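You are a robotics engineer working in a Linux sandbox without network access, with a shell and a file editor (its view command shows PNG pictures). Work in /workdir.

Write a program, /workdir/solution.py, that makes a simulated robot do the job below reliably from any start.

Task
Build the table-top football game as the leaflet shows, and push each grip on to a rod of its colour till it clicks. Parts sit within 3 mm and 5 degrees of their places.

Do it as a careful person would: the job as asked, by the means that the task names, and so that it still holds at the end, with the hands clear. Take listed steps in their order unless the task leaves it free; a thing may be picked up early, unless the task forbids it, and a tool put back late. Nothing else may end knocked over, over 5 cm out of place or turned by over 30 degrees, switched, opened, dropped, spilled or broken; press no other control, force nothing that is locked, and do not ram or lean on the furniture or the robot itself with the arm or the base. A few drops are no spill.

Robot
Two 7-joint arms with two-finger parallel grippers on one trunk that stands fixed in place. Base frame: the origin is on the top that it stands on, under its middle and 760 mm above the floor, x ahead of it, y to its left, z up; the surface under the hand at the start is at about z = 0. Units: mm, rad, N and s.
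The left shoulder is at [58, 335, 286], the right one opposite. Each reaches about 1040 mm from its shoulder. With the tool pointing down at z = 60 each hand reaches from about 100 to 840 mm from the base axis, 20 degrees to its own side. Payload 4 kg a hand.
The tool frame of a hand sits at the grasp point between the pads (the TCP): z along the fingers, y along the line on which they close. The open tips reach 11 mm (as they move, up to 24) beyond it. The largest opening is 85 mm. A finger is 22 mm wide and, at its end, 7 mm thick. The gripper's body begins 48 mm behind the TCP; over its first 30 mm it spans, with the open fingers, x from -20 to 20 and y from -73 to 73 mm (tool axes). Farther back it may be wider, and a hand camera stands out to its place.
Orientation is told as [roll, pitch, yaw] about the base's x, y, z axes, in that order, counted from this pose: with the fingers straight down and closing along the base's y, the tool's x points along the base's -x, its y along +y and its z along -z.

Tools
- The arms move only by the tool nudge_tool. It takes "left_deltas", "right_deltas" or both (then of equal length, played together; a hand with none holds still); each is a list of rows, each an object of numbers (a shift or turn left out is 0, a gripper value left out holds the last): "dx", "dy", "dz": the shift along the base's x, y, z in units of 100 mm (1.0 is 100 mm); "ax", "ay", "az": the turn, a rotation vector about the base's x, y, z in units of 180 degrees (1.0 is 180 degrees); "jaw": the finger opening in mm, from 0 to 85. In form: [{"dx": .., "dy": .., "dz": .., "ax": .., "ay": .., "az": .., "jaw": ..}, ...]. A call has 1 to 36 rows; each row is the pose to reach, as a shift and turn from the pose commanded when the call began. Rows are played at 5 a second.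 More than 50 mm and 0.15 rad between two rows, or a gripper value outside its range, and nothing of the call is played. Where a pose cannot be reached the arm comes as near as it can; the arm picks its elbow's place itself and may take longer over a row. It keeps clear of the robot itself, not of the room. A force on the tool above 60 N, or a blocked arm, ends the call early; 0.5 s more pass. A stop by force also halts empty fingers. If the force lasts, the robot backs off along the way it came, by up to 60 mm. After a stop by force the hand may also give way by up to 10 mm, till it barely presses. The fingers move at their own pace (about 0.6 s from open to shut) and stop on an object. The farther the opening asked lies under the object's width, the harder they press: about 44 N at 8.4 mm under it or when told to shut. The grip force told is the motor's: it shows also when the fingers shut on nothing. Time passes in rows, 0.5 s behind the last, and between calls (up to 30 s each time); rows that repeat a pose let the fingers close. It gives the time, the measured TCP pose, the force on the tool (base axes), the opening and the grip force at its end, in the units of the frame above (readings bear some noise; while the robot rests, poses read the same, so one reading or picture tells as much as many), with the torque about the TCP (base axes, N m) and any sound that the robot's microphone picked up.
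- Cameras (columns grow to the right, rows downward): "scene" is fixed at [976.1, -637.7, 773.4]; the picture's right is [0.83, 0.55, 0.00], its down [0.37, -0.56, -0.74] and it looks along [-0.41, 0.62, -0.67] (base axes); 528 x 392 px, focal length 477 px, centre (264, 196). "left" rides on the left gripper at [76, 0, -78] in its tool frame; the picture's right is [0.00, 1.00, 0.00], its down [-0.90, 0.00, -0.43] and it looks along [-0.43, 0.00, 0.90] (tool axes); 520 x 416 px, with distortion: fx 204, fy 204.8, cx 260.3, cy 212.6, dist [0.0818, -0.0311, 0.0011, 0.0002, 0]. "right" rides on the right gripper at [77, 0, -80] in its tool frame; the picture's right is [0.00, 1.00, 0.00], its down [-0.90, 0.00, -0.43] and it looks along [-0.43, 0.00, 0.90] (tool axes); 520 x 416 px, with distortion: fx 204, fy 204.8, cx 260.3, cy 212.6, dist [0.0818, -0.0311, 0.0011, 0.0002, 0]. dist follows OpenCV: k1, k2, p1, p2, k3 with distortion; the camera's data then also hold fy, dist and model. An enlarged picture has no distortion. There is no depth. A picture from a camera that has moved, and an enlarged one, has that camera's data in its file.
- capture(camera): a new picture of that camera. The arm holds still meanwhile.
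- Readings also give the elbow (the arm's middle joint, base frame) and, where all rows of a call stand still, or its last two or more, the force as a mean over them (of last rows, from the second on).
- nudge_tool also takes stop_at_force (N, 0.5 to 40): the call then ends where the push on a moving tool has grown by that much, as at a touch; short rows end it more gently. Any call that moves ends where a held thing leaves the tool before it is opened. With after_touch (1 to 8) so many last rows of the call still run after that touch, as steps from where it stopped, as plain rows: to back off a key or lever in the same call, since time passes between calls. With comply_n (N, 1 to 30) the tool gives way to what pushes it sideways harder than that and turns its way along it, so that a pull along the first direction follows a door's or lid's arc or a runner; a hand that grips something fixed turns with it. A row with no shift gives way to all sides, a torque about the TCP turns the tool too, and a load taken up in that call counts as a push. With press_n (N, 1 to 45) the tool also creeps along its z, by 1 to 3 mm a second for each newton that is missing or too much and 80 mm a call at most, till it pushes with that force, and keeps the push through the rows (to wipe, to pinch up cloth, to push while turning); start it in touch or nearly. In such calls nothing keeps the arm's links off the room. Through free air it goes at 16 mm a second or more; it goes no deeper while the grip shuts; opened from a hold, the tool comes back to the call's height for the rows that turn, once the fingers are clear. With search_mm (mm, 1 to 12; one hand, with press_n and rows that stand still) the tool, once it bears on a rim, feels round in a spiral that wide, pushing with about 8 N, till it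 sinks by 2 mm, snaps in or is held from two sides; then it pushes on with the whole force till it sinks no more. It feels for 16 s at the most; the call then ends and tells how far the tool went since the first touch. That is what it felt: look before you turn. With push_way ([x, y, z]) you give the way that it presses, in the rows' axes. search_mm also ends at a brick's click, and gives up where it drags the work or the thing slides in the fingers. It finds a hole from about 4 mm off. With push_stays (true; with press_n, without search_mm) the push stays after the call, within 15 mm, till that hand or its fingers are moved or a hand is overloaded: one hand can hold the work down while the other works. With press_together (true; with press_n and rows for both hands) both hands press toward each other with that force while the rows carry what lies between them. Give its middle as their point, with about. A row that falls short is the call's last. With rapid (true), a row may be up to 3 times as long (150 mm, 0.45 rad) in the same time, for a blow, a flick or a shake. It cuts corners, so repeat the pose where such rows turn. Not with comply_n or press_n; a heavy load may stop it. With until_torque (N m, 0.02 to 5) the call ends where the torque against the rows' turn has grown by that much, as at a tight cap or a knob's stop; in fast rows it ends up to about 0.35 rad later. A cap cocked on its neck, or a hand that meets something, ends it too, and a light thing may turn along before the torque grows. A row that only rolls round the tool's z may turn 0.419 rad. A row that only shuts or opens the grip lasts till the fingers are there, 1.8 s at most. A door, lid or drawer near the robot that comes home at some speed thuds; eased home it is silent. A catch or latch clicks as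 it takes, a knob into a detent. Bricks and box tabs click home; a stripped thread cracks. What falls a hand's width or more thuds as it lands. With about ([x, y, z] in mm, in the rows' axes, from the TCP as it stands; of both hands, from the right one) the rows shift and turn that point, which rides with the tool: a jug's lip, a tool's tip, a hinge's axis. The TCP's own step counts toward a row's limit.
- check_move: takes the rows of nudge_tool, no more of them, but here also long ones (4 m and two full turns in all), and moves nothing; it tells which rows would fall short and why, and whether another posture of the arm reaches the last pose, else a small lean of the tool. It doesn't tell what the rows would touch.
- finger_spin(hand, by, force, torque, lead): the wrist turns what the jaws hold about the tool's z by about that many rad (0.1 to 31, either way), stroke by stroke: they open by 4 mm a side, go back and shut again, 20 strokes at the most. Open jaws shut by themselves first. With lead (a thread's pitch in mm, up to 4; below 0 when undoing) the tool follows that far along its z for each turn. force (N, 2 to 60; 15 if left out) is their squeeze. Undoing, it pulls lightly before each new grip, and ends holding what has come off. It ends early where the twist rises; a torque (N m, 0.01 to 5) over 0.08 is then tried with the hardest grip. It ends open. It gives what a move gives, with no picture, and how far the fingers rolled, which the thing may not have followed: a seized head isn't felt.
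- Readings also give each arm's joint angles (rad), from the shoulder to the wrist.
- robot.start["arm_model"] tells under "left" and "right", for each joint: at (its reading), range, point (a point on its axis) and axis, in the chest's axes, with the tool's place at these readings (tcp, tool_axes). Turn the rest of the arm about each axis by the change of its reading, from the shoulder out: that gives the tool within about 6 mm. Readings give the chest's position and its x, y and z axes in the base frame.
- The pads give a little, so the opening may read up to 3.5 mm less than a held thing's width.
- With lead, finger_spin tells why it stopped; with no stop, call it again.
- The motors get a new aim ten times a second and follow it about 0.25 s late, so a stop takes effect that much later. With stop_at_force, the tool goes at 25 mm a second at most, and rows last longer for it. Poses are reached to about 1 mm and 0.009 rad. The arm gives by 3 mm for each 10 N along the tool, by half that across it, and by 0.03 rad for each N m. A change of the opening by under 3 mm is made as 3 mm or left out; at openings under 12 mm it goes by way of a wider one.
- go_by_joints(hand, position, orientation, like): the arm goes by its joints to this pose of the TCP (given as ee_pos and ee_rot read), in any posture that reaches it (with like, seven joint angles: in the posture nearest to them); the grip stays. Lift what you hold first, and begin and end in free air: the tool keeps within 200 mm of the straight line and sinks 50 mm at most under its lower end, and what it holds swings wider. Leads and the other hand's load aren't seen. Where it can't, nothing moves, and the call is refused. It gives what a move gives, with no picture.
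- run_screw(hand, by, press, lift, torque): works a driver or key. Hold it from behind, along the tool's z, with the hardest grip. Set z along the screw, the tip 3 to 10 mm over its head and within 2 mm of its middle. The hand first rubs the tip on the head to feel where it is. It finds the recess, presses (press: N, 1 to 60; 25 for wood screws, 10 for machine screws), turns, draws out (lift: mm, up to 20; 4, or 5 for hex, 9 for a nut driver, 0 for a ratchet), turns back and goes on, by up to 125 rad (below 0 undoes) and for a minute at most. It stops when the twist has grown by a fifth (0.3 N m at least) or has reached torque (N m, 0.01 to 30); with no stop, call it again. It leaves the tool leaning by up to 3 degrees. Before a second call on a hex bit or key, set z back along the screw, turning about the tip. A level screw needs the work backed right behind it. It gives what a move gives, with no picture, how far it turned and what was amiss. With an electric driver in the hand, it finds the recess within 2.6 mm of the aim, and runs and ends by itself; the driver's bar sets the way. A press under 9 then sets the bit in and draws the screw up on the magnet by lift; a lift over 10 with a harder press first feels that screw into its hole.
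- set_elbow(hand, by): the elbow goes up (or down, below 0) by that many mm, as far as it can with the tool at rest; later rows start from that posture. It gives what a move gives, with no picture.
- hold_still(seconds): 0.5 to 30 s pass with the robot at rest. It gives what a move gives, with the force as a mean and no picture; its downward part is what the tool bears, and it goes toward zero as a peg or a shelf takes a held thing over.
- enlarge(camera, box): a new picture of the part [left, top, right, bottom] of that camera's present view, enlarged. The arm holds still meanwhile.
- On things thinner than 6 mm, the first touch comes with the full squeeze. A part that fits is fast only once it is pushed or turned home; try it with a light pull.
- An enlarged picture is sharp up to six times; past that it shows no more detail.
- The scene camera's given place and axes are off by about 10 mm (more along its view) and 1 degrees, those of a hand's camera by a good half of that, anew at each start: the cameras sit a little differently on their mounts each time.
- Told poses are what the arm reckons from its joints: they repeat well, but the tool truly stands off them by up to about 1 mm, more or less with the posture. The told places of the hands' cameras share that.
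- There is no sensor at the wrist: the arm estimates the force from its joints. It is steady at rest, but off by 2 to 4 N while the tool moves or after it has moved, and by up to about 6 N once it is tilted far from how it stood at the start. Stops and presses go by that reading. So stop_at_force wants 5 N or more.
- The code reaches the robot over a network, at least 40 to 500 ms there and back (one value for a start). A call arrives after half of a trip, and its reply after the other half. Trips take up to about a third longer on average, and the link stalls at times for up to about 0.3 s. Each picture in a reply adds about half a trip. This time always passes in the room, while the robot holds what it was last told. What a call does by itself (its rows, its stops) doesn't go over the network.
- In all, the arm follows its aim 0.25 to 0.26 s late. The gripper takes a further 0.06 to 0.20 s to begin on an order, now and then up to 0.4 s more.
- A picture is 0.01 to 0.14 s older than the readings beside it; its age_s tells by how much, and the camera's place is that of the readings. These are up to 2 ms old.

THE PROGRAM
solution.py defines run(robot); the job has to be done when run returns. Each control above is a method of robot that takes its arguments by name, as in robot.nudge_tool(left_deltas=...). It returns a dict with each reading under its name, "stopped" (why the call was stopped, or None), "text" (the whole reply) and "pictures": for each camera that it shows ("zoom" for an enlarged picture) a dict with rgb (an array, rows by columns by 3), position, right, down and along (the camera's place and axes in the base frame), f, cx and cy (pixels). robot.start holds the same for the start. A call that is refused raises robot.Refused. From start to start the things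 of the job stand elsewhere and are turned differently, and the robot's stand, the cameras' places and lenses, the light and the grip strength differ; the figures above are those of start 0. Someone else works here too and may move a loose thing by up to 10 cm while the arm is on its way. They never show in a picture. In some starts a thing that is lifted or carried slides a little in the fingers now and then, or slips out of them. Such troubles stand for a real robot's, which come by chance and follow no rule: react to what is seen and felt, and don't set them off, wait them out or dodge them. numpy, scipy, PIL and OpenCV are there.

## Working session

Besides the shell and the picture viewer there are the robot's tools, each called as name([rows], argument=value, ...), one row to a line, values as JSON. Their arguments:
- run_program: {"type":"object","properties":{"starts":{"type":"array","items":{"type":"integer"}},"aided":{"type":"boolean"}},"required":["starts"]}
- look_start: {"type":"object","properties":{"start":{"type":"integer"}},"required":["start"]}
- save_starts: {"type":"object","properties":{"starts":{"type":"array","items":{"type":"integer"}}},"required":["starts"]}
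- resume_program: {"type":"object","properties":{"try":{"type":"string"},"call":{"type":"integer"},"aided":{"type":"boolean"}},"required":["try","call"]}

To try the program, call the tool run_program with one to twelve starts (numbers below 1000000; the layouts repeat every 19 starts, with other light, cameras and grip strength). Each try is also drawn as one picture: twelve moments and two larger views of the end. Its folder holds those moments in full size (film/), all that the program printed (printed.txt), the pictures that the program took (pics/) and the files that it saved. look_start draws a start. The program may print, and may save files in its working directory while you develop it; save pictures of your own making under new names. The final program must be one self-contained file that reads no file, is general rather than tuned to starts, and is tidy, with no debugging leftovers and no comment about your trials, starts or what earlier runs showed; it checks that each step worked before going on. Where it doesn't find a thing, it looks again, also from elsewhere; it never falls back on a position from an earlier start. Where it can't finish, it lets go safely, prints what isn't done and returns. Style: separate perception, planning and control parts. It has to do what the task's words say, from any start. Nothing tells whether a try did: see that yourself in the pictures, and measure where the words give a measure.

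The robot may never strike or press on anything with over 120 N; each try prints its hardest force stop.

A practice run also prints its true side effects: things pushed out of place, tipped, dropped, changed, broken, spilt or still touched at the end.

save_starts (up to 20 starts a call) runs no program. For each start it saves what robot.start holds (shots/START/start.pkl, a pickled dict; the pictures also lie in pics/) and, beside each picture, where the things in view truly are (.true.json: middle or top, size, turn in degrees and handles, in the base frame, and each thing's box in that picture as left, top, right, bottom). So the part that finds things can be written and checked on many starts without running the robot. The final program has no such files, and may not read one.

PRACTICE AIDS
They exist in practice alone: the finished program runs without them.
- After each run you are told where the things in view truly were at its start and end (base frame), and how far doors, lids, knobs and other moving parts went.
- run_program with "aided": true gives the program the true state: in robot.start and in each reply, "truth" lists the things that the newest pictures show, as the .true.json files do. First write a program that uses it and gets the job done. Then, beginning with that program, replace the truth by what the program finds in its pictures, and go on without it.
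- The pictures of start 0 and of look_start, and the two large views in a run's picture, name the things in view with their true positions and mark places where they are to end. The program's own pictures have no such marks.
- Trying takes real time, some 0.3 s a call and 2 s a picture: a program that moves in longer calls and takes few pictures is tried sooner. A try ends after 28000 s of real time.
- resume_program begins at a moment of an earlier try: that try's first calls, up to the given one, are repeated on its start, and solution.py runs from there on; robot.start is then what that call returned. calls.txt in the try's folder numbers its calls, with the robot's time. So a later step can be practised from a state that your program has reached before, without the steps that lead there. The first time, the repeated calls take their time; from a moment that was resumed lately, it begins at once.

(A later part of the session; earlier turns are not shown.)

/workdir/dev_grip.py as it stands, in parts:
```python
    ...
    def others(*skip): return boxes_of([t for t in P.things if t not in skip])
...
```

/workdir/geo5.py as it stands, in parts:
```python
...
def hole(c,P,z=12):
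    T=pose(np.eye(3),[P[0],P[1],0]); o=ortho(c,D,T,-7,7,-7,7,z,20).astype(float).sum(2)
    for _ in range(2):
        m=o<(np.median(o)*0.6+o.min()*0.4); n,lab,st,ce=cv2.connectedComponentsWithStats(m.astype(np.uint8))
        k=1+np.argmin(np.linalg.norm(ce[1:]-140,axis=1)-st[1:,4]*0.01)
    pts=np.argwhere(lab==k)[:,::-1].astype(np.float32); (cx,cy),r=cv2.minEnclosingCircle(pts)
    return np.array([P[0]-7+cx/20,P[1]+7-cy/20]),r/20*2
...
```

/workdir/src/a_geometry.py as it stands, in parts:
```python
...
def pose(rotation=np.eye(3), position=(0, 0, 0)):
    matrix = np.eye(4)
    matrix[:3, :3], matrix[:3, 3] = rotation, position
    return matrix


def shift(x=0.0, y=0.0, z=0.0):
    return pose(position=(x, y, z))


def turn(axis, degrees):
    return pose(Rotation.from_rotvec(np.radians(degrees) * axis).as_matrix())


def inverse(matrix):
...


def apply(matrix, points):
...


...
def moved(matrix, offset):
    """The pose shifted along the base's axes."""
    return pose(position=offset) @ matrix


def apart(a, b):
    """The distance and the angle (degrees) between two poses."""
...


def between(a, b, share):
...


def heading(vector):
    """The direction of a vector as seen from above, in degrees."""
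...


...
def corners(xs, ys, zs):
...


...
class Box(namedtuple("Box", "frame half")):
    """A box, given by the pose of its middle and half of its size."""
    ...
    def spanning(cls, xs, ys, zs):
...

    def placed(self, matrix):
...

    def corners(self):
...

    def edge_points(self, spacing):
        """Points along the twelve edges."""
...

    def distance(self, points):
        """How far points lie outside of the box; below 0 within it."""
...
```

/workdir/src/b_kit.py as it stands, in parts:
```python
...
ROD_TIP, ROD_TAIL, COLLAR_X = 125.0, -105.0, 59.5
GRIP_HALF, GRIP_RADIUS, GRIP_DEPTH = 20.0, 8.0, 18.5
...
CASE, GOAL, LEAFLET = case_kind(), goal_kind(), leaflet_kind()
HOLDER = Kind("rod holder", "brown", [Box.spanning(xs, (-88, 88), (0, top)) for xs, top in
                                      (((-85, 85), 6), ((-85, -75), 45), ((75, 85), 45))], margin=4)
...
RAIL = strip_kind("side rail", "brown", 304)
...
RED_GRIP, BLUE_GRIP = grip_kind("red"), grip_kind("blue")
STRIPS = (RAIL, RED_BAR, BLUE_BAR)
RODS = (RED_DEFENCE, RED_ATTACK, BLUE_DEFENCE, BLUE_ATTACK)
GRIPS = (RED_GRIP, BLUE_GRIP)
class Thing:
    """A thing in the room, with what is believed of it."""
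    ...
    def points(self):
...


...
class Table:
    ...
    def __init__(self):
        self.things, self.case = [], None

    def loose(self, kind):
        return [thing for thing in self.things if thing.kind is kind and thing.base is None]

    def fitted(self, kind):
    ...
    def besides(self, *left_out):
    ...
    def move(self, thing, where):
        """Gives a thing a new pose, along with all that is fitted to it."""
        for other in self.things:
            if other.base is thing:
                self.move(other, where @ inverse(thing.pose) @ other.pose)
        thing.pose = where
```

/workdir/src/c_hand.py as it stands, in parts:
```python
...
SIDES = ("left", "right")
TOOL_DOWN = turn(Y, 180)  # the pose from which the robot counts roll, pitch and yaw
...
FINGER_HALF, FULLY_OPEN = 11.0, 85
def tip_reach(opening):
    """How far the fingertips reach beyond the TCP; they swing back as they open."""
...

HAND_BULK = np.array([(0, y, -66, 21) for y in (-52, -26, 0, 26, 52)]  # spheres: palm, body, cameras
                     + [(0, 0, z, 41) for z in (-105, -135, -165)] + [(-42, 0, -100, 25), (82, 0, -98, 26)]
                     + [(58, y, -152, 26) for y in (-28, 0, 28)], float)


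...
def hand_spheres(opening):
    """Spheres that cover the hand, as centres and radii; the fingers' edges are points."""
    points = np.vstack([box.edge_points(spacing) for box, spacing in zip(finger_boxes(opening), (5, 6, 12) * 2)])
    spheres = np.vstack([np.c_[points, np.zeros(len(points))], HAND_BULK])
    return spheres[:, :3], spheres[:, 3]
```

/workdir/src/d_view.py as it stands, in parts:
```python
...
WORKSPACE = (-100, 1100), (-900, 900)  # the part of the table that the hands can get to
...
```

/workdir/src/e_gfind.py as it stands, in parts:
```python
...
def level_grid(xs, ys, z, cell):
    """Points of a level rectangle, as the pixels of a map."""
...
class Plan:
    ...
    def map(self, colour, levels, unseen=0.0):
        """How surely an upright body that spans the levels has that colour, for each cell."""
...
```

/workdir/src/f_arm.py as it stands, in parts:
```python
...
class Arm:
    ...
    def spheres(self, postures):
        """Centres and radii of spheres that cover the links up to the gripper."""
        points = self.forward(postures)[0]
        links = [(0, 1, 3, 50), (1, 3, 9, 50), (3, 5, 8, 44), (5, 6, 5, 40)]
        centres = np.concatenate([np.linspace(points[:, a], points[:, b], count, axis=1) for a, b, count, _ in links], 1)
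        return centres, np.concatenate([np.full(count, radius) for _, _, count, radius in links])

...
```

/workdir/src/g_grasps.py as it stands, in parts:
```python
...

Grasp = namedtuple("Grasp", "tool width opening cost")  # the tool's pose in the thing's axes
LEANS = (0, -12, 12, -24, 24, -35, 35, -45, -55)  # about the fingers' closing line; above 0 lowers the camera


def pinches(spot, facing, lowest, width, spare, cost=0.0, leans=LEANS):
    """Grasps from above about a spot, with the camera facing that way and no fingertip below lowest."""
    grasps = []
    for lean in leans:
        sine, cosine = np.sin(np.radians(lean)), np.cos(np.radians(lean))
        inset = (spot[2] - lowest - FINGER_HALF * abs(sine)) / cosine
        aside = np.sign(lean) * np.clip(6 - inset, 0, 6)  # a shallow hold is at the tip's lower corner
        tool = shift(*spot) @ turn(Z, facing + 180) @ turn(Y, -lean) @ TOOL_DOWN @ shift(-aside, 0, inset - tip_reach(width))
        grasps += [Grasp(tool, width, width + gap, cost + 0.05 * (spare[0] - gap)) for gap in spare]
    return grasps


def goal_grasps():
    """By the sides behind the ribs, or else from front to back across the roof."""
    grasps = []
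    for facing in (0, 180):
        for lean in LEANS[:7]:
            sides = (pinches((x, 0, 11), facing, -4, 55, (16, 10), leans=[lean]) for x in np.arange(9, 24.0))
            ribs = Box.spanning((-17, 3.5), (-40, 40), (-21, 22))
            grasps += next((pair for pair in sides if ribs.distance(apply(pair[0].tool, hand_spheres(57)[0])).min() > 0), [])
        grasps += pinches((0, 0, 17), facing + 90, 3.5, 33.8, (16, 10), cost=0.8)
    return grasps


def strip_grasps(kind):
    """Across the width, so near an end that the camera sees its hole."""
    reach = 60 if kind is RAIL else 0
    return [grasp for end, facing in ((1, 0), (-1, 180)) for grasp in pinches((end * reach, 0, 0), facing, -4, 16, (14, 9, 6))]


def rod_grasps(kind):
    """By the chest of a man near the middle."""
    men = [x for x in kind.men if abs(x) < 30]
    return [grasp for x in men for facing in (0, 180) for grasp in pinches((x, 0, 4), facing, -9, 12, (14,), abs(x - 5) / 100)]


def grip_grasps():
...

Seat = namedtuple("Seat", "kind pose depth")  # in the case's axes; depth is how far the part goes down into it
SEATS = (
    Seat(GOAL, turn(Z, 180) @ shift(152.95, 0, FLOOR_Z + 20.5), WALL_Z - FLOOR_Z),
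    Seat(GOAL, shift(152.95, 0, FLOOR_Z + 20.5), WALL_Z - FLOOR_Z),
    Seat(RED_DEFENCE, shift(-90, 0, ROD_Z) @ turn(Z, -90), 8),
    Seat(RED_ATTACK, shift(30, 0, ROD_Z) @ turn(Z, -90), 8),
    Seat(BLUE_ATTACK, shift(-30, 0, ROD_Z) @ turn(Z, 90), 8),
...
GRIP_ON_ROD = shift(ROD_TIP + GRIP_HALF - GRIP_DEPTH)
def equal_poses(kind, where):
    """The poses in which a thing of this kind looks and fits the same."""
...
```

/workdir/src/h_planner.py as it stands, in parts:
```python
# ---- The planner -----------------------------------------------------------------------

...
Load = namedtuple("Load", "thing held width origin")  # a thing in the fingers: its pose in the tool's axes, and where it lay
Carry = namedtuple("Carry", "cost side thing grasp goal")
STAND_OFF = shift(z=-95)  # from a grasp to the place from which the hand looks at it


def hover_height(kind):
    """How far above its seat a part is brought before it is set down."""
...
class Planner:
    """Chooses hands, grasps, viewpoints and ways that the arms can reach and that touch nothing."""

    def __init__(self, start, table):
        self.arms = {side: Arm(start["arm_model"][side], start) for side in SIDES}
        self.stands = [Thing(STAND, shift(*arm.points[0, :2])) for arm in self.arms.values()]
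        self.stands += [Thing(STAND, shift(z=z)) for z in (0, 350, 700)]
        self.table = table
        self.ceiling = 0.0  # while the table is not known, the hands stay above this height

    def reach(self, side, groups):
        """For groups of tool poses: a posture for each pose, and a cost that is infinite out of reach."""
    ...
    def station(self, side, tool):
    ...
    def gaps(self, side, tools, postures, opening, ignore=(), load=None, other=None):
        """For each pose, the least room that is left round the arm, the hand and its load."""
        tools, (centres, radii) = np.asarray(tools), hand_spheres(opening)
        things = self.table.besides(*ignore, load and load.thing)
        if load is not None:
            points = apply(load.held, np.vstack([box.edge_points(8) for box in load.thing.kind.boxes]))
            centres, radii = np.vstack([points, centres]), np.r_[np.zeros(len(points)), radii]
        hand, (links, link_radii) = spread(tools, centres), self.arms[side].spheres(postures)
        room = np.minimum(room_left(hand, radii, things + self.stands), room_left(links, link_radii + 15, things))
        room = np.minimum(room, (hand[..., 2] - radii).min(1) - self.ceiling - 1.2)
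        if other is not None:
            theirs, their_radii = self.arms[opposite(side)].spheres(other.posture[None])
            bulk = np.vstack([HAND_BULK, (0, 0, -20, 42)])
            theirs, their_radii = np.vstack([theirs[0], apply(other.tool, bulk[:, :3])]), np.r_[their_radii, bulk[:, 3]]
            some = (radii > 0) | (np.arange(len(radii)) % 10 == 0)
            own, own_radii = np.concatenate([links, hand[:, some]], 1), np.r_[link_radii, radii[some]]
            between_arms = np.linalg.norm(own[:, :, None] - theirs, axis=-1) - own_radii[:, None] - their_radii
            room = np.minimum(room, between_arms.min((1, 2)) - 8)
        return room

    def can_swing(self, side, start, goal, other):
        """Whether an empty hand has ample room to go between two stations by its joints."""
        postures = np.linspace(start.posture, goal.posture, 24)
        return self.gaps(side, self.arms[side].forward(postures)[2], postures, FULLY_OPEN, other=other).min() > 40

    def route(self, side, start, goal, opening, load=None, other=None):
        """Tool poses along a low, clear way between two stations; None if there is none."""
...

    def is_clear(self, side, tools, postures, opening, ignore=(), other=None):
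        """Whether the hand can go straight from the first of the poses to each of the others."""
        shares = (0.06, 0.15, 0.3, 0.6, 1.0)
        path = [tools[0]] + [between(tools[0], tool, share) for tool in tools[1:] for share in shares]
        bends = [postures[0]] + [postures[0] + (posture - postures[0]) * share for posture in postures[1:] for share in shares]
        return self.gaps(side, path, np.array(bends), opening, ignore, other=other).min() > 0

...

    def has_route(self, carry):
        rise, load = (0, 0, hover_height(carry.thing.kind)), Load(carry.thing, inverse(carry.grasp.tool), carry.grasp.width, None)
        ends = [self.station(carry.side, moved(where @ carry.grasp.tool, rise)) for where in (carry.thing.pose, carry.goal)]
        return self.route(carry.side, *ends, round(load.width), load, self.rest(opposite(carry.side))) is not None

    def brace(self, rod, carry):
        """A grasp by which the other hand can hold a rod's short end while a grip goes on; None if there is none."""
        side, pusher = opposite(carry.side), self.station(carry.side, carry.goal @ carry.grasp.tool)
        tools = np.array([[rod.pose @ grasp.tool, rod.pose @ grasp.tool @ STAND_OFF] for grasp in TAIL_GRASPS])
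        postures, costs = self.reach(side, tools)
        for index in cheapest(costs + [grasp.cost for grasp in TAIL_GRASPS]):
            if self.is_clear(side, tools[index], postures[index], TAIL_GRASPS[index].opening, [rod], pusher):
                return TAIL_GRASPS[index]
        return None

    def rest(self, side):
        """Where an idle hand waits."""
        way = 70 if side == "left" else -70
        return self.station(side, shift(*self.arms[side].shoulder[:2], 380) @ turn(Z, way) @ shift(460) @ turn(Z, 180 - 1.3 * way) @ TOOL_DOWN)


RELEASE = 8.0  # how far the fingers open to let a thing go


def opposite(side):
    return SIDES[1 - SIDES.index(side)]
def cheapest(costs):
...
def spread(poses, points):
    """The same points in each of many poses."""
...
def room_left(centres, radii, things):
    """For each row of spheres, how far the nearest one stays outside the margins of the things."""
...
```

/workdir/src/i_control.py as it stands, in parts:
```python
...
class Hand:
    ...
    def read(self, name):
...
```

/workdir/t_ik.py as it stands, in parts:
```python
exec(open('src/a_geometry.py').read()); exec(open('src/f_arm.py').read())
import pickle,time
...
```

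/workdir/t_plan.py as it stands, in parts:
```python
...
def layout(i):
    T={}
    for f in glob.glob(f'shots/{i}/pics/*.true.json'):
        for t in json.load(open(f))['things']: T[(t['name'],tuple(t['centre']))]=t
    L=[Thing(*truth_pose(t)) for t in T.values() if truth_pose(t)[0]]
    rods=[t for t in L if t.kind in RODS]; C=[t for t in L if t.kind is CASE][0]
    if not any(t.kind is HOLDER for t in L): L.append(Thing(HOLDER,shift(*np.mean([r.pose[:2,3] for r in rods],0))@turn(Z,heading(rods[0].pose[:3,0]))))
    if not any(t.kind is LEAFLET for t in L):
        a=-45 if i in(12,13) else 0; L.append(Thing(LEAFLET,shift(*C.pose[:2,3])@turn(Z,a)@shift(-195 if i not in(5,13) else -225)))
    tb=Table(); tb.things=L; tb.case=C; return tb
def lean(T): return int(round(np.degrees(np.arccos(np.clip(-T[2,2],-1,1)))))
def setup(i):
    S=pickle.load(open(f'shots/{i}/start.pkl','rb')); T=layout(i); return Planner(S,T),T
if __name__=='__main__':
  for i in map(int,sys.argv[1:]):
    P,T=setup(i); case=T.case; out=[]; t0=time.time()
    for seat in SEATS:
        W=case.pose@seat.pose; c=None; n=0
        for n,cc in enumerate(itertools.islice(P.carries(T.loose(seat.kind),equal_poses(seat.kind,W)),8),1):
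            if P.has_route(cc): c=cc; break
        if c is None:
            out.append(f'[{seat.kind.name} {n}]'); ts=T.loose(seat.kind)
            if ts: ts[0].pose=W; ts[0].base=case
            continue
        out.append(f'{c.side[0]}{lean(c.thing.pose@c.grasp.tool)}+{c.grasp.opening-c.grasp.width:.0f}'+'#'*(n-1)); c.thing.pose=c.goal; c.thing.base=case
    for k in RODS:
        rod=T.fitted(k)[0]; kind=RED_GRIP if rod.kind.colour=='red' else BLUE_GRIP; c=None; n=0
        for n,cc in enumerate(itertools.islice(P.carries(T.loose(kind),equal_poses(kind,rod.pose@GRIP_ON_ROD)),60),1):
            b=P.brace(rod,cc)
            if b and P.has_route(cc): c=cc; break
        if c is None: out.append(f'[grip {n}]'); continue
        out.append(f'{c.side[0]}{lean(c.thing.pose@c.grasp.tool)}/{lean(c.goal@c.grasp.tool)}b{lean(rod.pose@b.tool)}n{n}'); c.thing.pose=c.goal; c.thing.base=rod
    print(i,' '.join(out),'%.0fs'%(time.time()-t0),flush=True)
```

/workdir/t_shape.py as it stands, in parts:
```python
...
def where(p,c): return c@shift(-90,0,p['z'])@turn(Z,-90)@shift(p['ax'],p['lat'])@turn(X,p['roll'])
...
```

```bash
cd /workdir && python3 - <<'E'
p='src/g_grasps.py'; s=open(p).read()
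old=s[s.index("Grasp = named"):s.index("Seat = named")]
new='''Grasp = namedtuple("Grasp", "tool width opening cost")  # the tool's pose in the thing's axes
LEANS = (0, -12, 12, -24, 24, -35, 35, -45, -55)  # about the fingers' closing line; above 0 lowers the camera
ROLLS = (0, -12, 12, -24, 24, -36, 36, -48, 48)  # about a rod
SPARES = (14, 9, 6)  # how much wider than a thing the fingers come to it, the safest first


def pinches(spot, facing, lowest, width, cost=0.0, leans=LEANS):
    """Grasps from above about a spot, with the camera facing that way and no fingertip below lowest."""
    grasps = []
    for lean in leans:
        sine, cosine = np.sin(np.radians(lean)), np.cos(np.radians(lean))
        inset = (spot[2] - lowest - FINGER_HALF * abs(sine)) / cosine
        aside = np.sign(lean) * np.clip(6 - inset, 0, 6)  # a shallow hold is at the tip's lower corner
        tool = shift(*spot) @ turn(Z, facing + 180) @ turn(Y, -lean) @ TOOL_DOWN @ shift(-aside, 0, inset - tip_reach(width))
        grasps.append(Grasp(tool, width, width + SPARES[0], cost))
    return grasps


def goal_grasps():
    """By the sides behind the ribs, or else from front to back across the roof."""
    grasps, ribs = [], Box.spanning((-17, 3.5), (-40, 40), (-21, 22))
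    for facing in (0, 180):
        for lean in LEANS[:7]:
            sides = (pinches((x, 0, 11), facing, -4, 55, leans=[lean]) for x in np.arange(9, 24.0))
            grasps += next((side for side in sides if ribs.distance(apply(side[0].tool, hand_spheres(57)[0])).min() > 0), [])
        grasps += pinches((0, 0, 17), facing + 90, 3.5, 33.8, cost=0.8)
    return grasps


def strip_grasps(kind):
    """Across the width, best so near an end that the camera sees its hole."""
    places = ((60, 0), (20, 0.3), (100, 0.5), (-50, 0.8)) if kind is RAIL else ((0, 0), (35, 0.3), (-35, 0.5))
    return [grasp for end, facing in ((1, 0), (-1, 180)) for x, cost in places for grasp in pinches((end * x, 0, 0), facing, -4, 16, cost)]


def rod_grasps(kind):
    """By the chest of a man near the middle."""
    men = [x for x in kind.men if abs(x) < 30]
    return [grasp for x in men for facing in (0, 180) for grasp in pinches((x, 0, 4), facing, -9, 12, abs(x - 5) / 100)]


def grip_grasps():
    """Across the grip, with the camera on the side of its hole."""
    return [grasp for x, cost in ((3, 0), (11, 0.3), (-4, 0.3)) for grasp in pinches((x, 0, 0), 180, -6, 16, cost)]


def shifting_grasps(kind):
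    """Grasps that serve to set a thing down elsewhere."""
    if kind not in GRIPS:
        return GRASPS[kind]
    across = [pinches((x, 0, 0), facing, -6, 16, abs(x) / 50) for x in (0, -14, 14) for facing in (0, 180)]
    return sum(across + [pinches((0, 0, 0), facing, -6, 2 * GRIP_HALF, 0.3) for facing in (90, -90)], [])


def tail_grasps():
    """On the short end of a rod that lies in the case."""
    grasps = [grasp for x, facing in itertools.product((2, -2), (180, 0))
              for grasp in pinches((ROD_TAIL + x, 0, 0), facing, -12, 6, (2 - x) / 10 + 0.1 * (facing == 0))]
    return [grasp._replace(tool=turn(X, roll) @ grasp.tool) for grasp in grasps for roll in ROLLS]


GRASPS = {GOAL: goal_grasps(), **{kind: strip_grasps(kind) for kind in STRIPS},
          **{kind: rod_grasps(kind) for kind in RODS}, **{kind: grip_grasps() for kind in GRIPS}}
TAIL_GRASPS = tail_grasps()

'''
s=s.replace(old,new); open(p,'w').write(s)

p='src/f_arm.py'; s=open(p).read()
s=s.replace("links = [(0, 1, 3, 50), (1, 3, 9, 50),","links = [(1, 3, 9, 50),"); open(p,'w').write(s)

p='src/h_planner.py'; s=open(p).read()
s=s.replace('''        room = np.minimum(room_left(hand, radii, things + self.stands), room_left(links, link_radii + 15, things))
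''','''        room = np.minimum(room_left(hand, radii, things + self.stands), 20 * room_left(links, link_radii + 2, things))
''')
old=s[s.index("    def is_clear("):s.index("    def has_route(")]
new='''    def room_at(self, side, tools, postures, opening, ignore=(), other=None):
        """The least room that the hand has on straight ways from the first of the poses to each of the others."""
        room = self.gaps(side, tools[:1], postures[:1], opening, ignore, other=other)[0]
        if room < TIGHT:
            return room
        ways = list(itertools.product(range(1, len(tools)), (0.06, 0.15, 0.3, 0.6, 1.0)))
        path = [between(tools[0], tools[end], share) for end, share in ways]
        bends = np.array([postures[0] + (postures[end] - postures[0]) * share for end, share in ways])
        return min(room, self.gaps(side, path, bends, opening, ignore, other=other).min())

    def stations_at(self, side, kind, places, grasps):
        """For each place and grasp: the tool in the grasp, backed off and lifted, with the postures and the cost."""
        tools = (np.asarray(places)[:, None] @ [grasp.tool for grasp in grasps]).reshape(-1, 4, 4)
        tools = np.stack([tools, tools @ STAND_OFF, moved(tools, (0, 0, hover_height(kind)))], 1)
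        postures, costs = self.reach(side, tools)
        return [value.reshape(len(places), len(grasps), *value.shape[1:]) for value in (tools, postures, costs)]

    def holds(self, side, thing, grasps):
        """The grasps by which a hand can take a thing where it lies, each with its cost and the arm's posture."""
        (tools,), (postures,), (costs,) = self.stations_at(side, thing.kind, [thing.pose], grasps)
        for index in np.flatnonzero(np.isfinite(costs)):
            grasp, best = grasps[index], (np.inf, None)
            for rank, spare in enumerate(SPARES):
                room = self.room_at(side, tools[index], postures[index], round(grasp.width + spare), [thing])
                if room > TIGHT:
                    best = min(best, (0.3 * rank + 0.8 * max(0.5 - room, 0), spare))
                if room > 0.5 or room < TIGHT - 5:
                    break
            if best[1]:
                yield grasp._replace(opening=grasp.width + best[1], cost=grasp.cost + best[0] + 0.6 * costs[index]), postures[index, 0]

    def carries(self, things, goals, grasps=None):
        """Ways to take one of some things and bring it to one of some poses, the easiest first."""
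        options = []
        for thing, side in itertools.product(things, SIDES):
            holds = list(self.holds(side, thing, grasps or GRASPS[thing.kind]))
            if holds:
                usable, starts = zip(*holds)
                tools, postures, costs = self.stations_at(side, thing.kind, goals, usable)
                costs += [grasp.cost for grasp in usable] + 0.15 * np.abs(postures[:, :, 0] - starts).max(-1)
                options += [(Carry(costs[n, g], side, thing, usable[g], goals[n]), tools[n, g], postures[n, g])
                            for n, g in np.argwhere(np.isfinite(costs))]
        for carry, tools, postures in sorted(options, key=lambda option: option[0].cost):
            if self.room_at(carry.side, tools, postures, round(carry.grasp.width + RELEASE), [carry.thing]) > 0:
                yield carry

'''
s=s.replace(old,new)
s=s.replace("            if self.is_clear(side, tools[index], postures[index], TAIL_GRASPS[index].opening, [rod], pusher):","            if self.room_at(side, tools[index], postures[index], TAIL_GRASPS[index].opening, [rod], pusher) > 0:")
s=s.replace("RELEASE = 8.0  # how far the fingers open to let a thing go\n\n\n","")
s=s.replace("STAND_OFF = shift(z=-95)  # from a grasp to the place from which the hand looks at it\n","STAND_OFF = shift(z=-95)  # from a grasp to the place from which the hand looks at it\nRELEASE = 8.0  # how far the fingers open to let a thing go\nTIGHT = -1.5  # the room at which the fingers have used up a thing's margin\n")
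open(p,'w').write(s)
E
export OMP_NUM_THREADS=1; (timeout 550 python3 t_plan.py 4 7 13 5 3 11 > /tmp/p1.txt 2>&1 &) ; timeout 550 python3 t_plan.py 15 16 12 14 17 9 > /tmp/p2.txt 2>&1; sleep 20; cat /tmp/p1.txt /tmp/p2.txt
```

```text
4 r12+14 r24+14 r0+14 r0+14 r12+14 r0+14 r0+14 r0+14 l35+14 l35+14 r0/0b17n1 r0/0b12n1 l24/24b0n8 [grip 0] 9s
7 l12+14 l0+14 r0+14 r0+14 r0+14 r12+14 l12+14 l0+14 l0+14 l12+14 r12/12b12n1 [grip 0] r0/0b12n2 [grip 0] 11s
13 l0+14 r0+14 r0+14 r12+14 r12+14 r12+14## r0+14 r0+14 r24+14 r12+14 r0/12b0n1 [grip 0] [grip 0] [grip 0] 12s
5 l12+14 l0+14 r0+14 r0+14 r0+14 r0+14 l0+14 l0+14 l0+14 l12+14 r24/27b38n15 [grip 0] r0/0b0n2 [grip 0] 16s
3 l0+14 l0+14 r0+14 r0+14 r0+14 r0+14 r0+14 l12+14 l0+14 l0+14 r0/0b0n1 [grip 0] l0/0b0n1 l0/0b0n1 9s
11 l12+14 l0+14 r0+14 r0+14 r0+14 r0+14 l0+14 l12+14 l0+14 l0+14 r12/12b12n1 [grip 0] l0/0b12n1 l0/0b12n1 8s
15 r12+14 r24+14 r0+14 r0+14 r0+14 r0+14 r0+14 r0+6 l45+14 l35+14 r0/0b17n1 r0/0b12n1 l12/12b0n1 [grip 37] 19s
16 l12+14 l0+14 r0+14 r0+14 r0+14 r12+14 l12+14 l0+14 l0+14 [red end bar 0] r12/12b12n1 [grip 0] r0/0b12n2 r0/0b12n1 9s
12 r0+14 r24+14 r0+14 r0+14 r0+14 r0+14 r0+14 r0+14 l35+14 r24+14 r0/0b12n1 [grip 59] l0/0b0n1 l12/12b0n1 49s
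14 r0+14 l0+14 r0+14 r0+14 r0+14 r0+14 l0+14 l0+14 l0+14 l0+14 r0/0b0n1 [grip 0] l0/0b0n1 l0/0b0n1 10s
17 l0+14 l0+14 r0+14 r0+14 r0+14 r0+14 l0+14 l0+14 l0+14 l0+14 r0/0b0n1 r12/12b0n1 l0/0b12n1 l0/0b0n1 9s
9 l0+14 r12+14 r0+14 r0+14 r0+14 r0+14 l0+14 l0+14 l0+14 l0+14 r0/0b0n1 r12/12b0n1 l0/0b0n1 r12/12b0n1 11s
```

```bash
cd /workdir && python3 - <<'E'
p='src/c_hand.py'; s=open(p).read()
s=s.replace('''HAND_BULK = np.array([(0, y, -66, 21) for y in (-52, -26, 0, 26, 52)]  # spheres: palm, body, cameras
                     + [(0, 0, z, 41) for z in (-105, -135, -165)] + [(-42, 0, -100, 25), (82, 0, -98, 26)]
                     + [(58, y, -152, 26) for y in (-28, 0, 28)], float)
''','''def hand_bulk(opening):
    """Spheres (x, y, z, radius) that cover the hand's palm, body and cameras."""
    palm = [(0, share * min(43 + opening / 6, 52), -68, 21) for share in (-1, -0.5, 0, 0.5, 1)]
    body = [(0, 0, z, 41) for z in (-105, -135, -165)] + [(-42, 0, -100, 25)]
    return np.array(palm + body + [(82, 0, -98, 26)] + [(58, y, -152, 26) for y in (-28, 0, 28)], float)
''').replace("HAND_BULK])","hand_bulk(opening)])")
open(p,'w').write(s)

p='src/b_kit.py'; s=open(p).read()
s=s.replace('''        self.things, self.case = [], None
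''','''        self.things, self.case = [], None
        self.outline = None  # of an area that is known to be table top
''')
s=s.replace('''        thing.pose = where
''','''        thing.pose = where

    @contextlib.contextmanager
    def supposing(self, things):
        """For a while, the table holds these things instead."""
        present, self.things = self.things, things
        try:
            yield
        finally:
            self.things = present
''')
open(p,'w').write(s)

p='src/h_planner.py'; s=open(p).read()
s=s.replace('''Carry = namedtuple("Carry", "cost side thing grasp goal")\n''','')
s=s.replace('''"""Chooses hands, grasps, viewpoints and ways that the arms can reach and that touch nothing."""''','''"""Finds postures, viewpoints and ways that the arms can reach and that touch nothing."""''')
s=s.replace("# ---- The planner -----------------------------------------------------------------------","# ---- Postures and ways -----------------------------------------------------------------")
old=s[s.index("        if other is not None:"):s.index("    def can_swing(")]
new='''        return room if other is None else np.minimum(room, self.gaps_to_other(side, tools, postures, other))

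    def gaps_to_other(self, side, tools, postures, other):
        """For each pose, the room that is left to the other arm at its station."""
        def body(arm, poses, bends):
            bulk, (links, radii) = np.vstack([hand_bulk(FULLY_OPEN), (0, 0, -20, 42)]), arm.spheres(bends)
            return np.concatenate([links, spread(poses, bulk[:, :3])], 1), np.r_[radii, bulk[:, 3]]

        own, radii = body(self.arms[side], tools, postures)
        theirs, _ = body(self.arms[opposite(side)], other.tool[None], other.posture[None])
        return (np.linalg.norm(own[:, :, None] - theirs[0], axis=-1) - radii[:, None] - radii).min((1, 2)) - 8

'''
s=s.replace(old,new)
s=s.replace("opening, ignore=(), other=None):\n        \"\"\"The least room that the hand","opening, ignore=()):\n        \"\"\"The least room that the hand").replace("opening, ignore, other=other)","opening, ignore)")
old=s[s.index("    def stations_at("):s.index("    def rest(")]
s=s.replace(old,'')
open(p,'w').write(s)
open('src/h_tchooser.py','w').write('''# ---- Hands, grasps and places ----------------------------------------------------------

Carry = namedtuple("Carry", "cost side thing grasp goal brace", defaults=[None])  # brace: the other hand's grasp


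class Chooser:
    """Chooses which hand takes which thing, how, and where to."""

    def __init__(self, planner):
        self.planner, self.table = planner, planner.table

    def stations_at(self, side, kind, places, grasps):
        """For each place and grasp: the tool in the grasp, backed off and lifted, with the postures and the cost."""
        tools = (np.asarray(places)[:, None] @ [grasp.tool for grasp in grasps]).reshape(-1, 4, 4)
        tools = np.stack([tools, tools @ STAND_OFF, moved(tools, (0, 0, hover_height(kind)))], 1)
        postures, costs = self.planner.reach(side, tools)
        return [value.reshape(len(places), len(grasps), *value.shape[1:]) for value in (tools, postures, costs)]

    def holds(self, side, thing, grasps):
        """The grasps by which a hand can take a thing where it lies, each with its cost and the arm's posture."""
        (tools,), (postures,), (costs,) = self.stations_at(side, thing.kind, [thing.pose], grasps)
        for index in np.flatnonzero(np.isfinite(costs)):
            grasp, options = grasps[index], []
            for rank, spare in enumerate(SPARES):
                room = self.planner.room_at(side, tools[index], postures[index], round(grasp.width + spare), [thing])
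                if room > TIGHT:
                    options.append((0.3 * rank + 0.8 * max(0.5 - room, 0), spare))
                if not TIGHT - 5 < room < 0.5:
                    break
            if options:
                cost, spare = min(options)
                yield grasp._replace(opening=grasp.width + spare, cost=grasp.cost + cost + 0.6 * costs[index]), postures[index, 0]

    def carries(self, things, goals, grasps):
        """Ways to take one of some things and set it into one of some poses, the easiest first."""
        options = []
        for thing, side in itertools.product(things, SIDES):
            holds = list(self.holds(side, thing, grasps))
            if holds:
                usable, starts = zip(*holds)
                tools, postures, costs = self.stations_at(side, thing.kind, goals, usable)
                costs += [grasp.cost for grasp in usable] + 0.15 * np.abs(postures[:, :, 0] - starts).max(-1)
                options += [(Carry(costs[n, g], side, thing, usable[g], goals[n]), tools[n, g], postures[n, g])
                            for n, g in np.argwhere(np.isfinite(costs))]
        for carry, tools, postures in sorted(options, key=lambda option: option[0].cost):
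            if self.planner.room_at(carry.side, tools, postures, round(carry.grasp.width + RELEASE), [carry.thing]) > 0:
                yield carry

    def braced(self, carries, rod):
        """Those carries of a grip during which the other hand can hold the rod's short end."""
        holds = {}
        for carry in itertools.islice(carries, 200):
            side = opposite(carry.side)
            if side not in holds:
                holds[side] = sorted(self.holds(side, rod, TAIL_GRASPS), key=lambda hold: hold[0].cost)
            if holds[side]:
                grasps, postures = zip(*holds[side])
                pusher = self.planner.station(carry.side, carry.goal @ carry.grasp.tool)
                room = self.planner.gaps_to_other(side, rod.pose @ [grasp.tool for grasp in grasps], np.array(postures), pusher)
                costs = [grasp.cost for grasp in grasps] + np.maximum(30 - room, 0) / 30 + np.where(room > 5, 0, np.inf)
                if np.isfinite(costs.min()):
                    yield carry._replace(cost=carry.cost + costs.min(), brace=grasps[costs.argmin()])

    def with_route(self, carries):
        """The first of some carries for which there is a clear way; None if there is none."""
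        for carry in itertools.islice(carries, 8):
            side, thing, grasp = carry[1:4]
            ends = [self.planner.station(side, moved(where @ grasp.tool, (0, 0, hover_height(thing.kind)))) for where in (thing.pose, carry.goal)]
            load = Load(thing, inverse(grasp.tool), grasp.width, thing.pose)
            if self.planner.route(side, *ends, round(grasp.width), load, self.planner.rest(opposite(side))):
                return carry
        return None

    def fitting(self, things, goal, rod=None):
        """The best carry that fits one of some things; a grip goes on to a rod. None if there is none."""
        kind = things[0].kind
        carries = self.carries(things, equal_poses(kind, goal), GRASPS[kind])
        if rod is not None:
            carries = sorted(itertools.islice(self.braced(carries, rod), 30), key=lambda carry: carry.cost)
        return self.with_route(carries)

    def relay(self, things, is_good):
        """A carry that sets one of some things down at a free place that a test finds good; None if there is none."""
        for thing in things:
            for spot in itertools.islice(self.free_places(thing), 24):
                carry = self.with_route(self.carries([thing], [spot], shifting_grasps(thing.kind)))
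                stand_in = Thing(thing.kind, spot)
                with self.table.supposing(self.table.besides(thing) + [stand_in]):
                    if carry and is_good(stand_in):
                        return carry
        return None

    def stays_in_reach(self, thing):
        """Whether a hand will get at a thing when its turn has come."""
        fixtures = [other for other in self.table.things if other.kind in (CASE, LEAFLET, HOLDER)]
        with self.table.supposing(fixtures + self.fitted_before(thing.kind)):
            holds = itertools.chain(*(self.holds(side, thing, shifting_grasps(thing.kind)) for side in SIDES))
            return any(grasp.cost < 2.5 for grasp, _ in holds)

    def fitted_before(self, kind):
        """The parts that may be in the case by the time that one of this kind is due."""
        seats = itertools.takewhile(lambda seat: seat.kind is not kind, SEATS)
        parts = [Thing(seat.kind, self.table.case.pose @ seat.pose) for seat in seats]
        return parts + [Thing(kind, part.pose @ GRIP_ON_ROD) for part in parts if kind in GRIPS and part.kind in RODS]

    def free_places(self, thing):
        """Poses on the table, with room round them, in which a thing can be set down; the handiest first."""
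        kind, case = thing.kind, self.table.case
        spots = np.array([spot for spot in level_grid(*WORKSPACE, kind.rest, 25.0).reshape(-1, 3)
                          if cv2.pointPolygonTest(self.table.outline, spot[:2], True) > 0])
        tools = np.array([[shift(*spot[:2], 20) @ turn(Z, 180) @ TOOL_DOWN] for spot in spots])
        effort = sum(np.minimum(self.planner.reach(side, tools)[1], 1.5) for side in SIDES)
        effort += np.linalg.norm(spots - thing.pose[:3, 3], axis=1) / 600
        places = np.array([shift(*spot) @ turn(Z, heading(case.pose[:3, 0]) + angle) for spot in spots for angle in range(0, 360, 90)])
        rims = spread(places, kind.hull.edge_points(25))
        others = self.table.besides(thing) + self.fitted_before(RED_GRIP) + self.planner.stands
        room = np.min([other.kind.hull.placed(other.pose).distance(rims).min(1) for other in others], 0)
        on_top = [all(cv2.pointPolygonTest(self.table.outline, corner[:2], True) > -15 for corner in apply(place, kind.hull.corners()[::2])) for place in places]
        tried = []
        for index in cheapest(effort.repeat(4) - np.minimum(room, 70) / 50 + np.where((room > 25) & on_top, 0, np.inf)):
            if all(max(apart(places[index], other)) > 60 for other in tried):
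                tried.append(places[index])
                yield places[index]


''')
p='t_plan.py'; s=open(p).read()
s=s[:s.index("if __name__")].replace("tb.case=C; return tb","tb.case=C; tb.outline=cv2.convexHull(np.vstack([t.points()[:,:2] for t in L]+[[(0,-335),(0,335)]]).astype(np.float32)); return tb")
s+='''if __name__=='__main__':
  for i in map(int,sys.argv[1:]):
    P,T=setup(i); Ch=Chooser(P); case=T.case; out=[]; t0=time.time()
    def do(c,base,tag=''):
        out.append(tag+f'{c.side[0]}{lean(c.thing.pose@c.grasp.tool)}'+(f'/{lean(c.goal@c.grasp.tool)}b{lean(base.pose@c.brace.tool)}' if c.brace else '')+(f'+{c.grasp.opening-c.grasp.width:.0f}' if c.grasp.opening-c.grasp.width<13 else '')+(f'!{c.cost:.1f}' if c.cost>2.5 else '')+(f'->{c.goal[:2,3].round()}' if tag else '')); c.thing.pose=c.goal; c.thing.base=base
    for t in [t for k in STRIPS+GRIPS for t in T.loose(k)]:
        if not Ch.stays_in_reach(t):
            c=Ch.relay([t],Ch.stays_in_reach)
            if c: do(c,None,'EARLY '+t.kind.name+' ')
            else: out.append('[early %s]'%t.kind.name)
    def step(kind,goal,base,rod=None):
        c=Ch.fitting(T.loose(kind),goal,rod)
        if c is None:
            r=Ch.relay(T.loose(kind),lambda t:Ch.fitting([t],goal,rod))
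            if r is None: out.append(f'[{kind.name}]'); t=T.loose(kind)[0]; t.pose=goal; t.base=base; return
            do(r,None,'RELAY '); c=Ch.fitting(T.loose(kind),goal,rod)
        do(c,base)
    for seat in SEATS: step(seat.kind,case.pose@seat.pose,case)
    for k in RODS:
        rod=T.fitted(k)[0]; step(RED_GRIP if k.colour=='red' else BLUE_GRIP,rod.pose@GRIP_ON_ROD,rod,rod)
    print(i,' '.join(out),'%.0fs'%(time.time()-t0),flush=True)
'''
open(p,'w').write(s)
E
export OMP_NUM_THREADS=1; (timeout 550 python3 t_plan.py 4 7 13 5 3 11 > /tmp/p1.txt 2>&1 &) ; timeout 550 python3 t_plan.py 15 16 12 14 17 9 > /tmp/p2.txt 2>&1; sleep 20; cat /tmp/p1.txt /tmp/p2.txt
```

```text
4 EARLY blue grip l35+6!6.0->[500.  75.] r12 r24 r0 r0 r12 r0 r0 r0 l35!3.4 l35!3.3 r0/0b17 r0/0b12 l24/24b0 RELAY l0->[550.  25.] l12/12b0 105s
7 EARLY red grip r12->[ 450. -225.] l12 l0 r0 r0 r0 r12 l12 l0 l0 l12 r12/12b12 r12/17b0 r0/12b12 RELAY r24->[ 450. -175.] l0/12b12 25s
13 EARLY red grip r0->[ 500. -100.] EARLY blue grip l0->[450. 150.] l0 r0 r0 r12 r12 r12 r0 r0 r24 r12 r12/17b0 r0/0b17 l0/24b0 RELAY l12->[500. -75.] l0/12b0 36s
5 l12 l0 r0 r0 r0 r0 l0 l0 l0 l12 r12/17b38!3.0 RELAY r0->[450. 225.] l0/0b0 r0/0b0 RELAY l0+9->[450. 225.] r0/0b0 38s
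3 EARLY red grip r0->[625. -50.] l0 l0 r0 r0 r0 r0 r0 l0 l0 l0 r0/0b0 r0/0b0+6 l0/0b0+9 l0/0b0 25s
11 EARLY red grip r0->[ 450. -225.] l12 l0 r0 r0 r0 r0 l0 r12 l0 l0 l12/17b0 r12/17b0 r0/0b0 l0/0b12 20s
15 r12 r24 r0 r0 r0 r0 r0 r0+6 l45!4.8 l35!3.7 r0/0b17 r0/0b12 l12/12b0 RELAY l24->[600. -25.] l12/12b0 43s
16 [early red end bar] EARLY red grip r12->[ 400. -275.] l12 l0 r0 r0 r0 r12 l12 l0 l0 r35!4.9 r12/12b12 RELAY r0->[ 425. -250.] l0/24b0 r0/12b12 l0/12b12 54s
12 r0 r24 r0 r0 r0 r0 r0 r0 l35!3.1 r24 r0/0b12 [red grip] l0/0b0 l12/12b0 148s
14 EARLY red grip r0->[375.   0.] EARLY blue grip l0->[ 375. -100.] r0 l0 r0 r0 r0 r0 l0 l0 l0 l0 r0/0b0 r0/0b0+6 r0/0b0 l0/0b0+6 27s
17 EARLY red grip r0->[375.  50.] l0 l0 r0 r0 r0 r0 l0 l0 l0 l0 r12/12b0 r0/12b0+6 r0/0b0 l0/0b0 25s
9 l0 r12 r0 r0 r0 r0 l0 l0 l0 l0 r0/0b0 r12/12b0 r0/0b0 r12/12b0 22s
```

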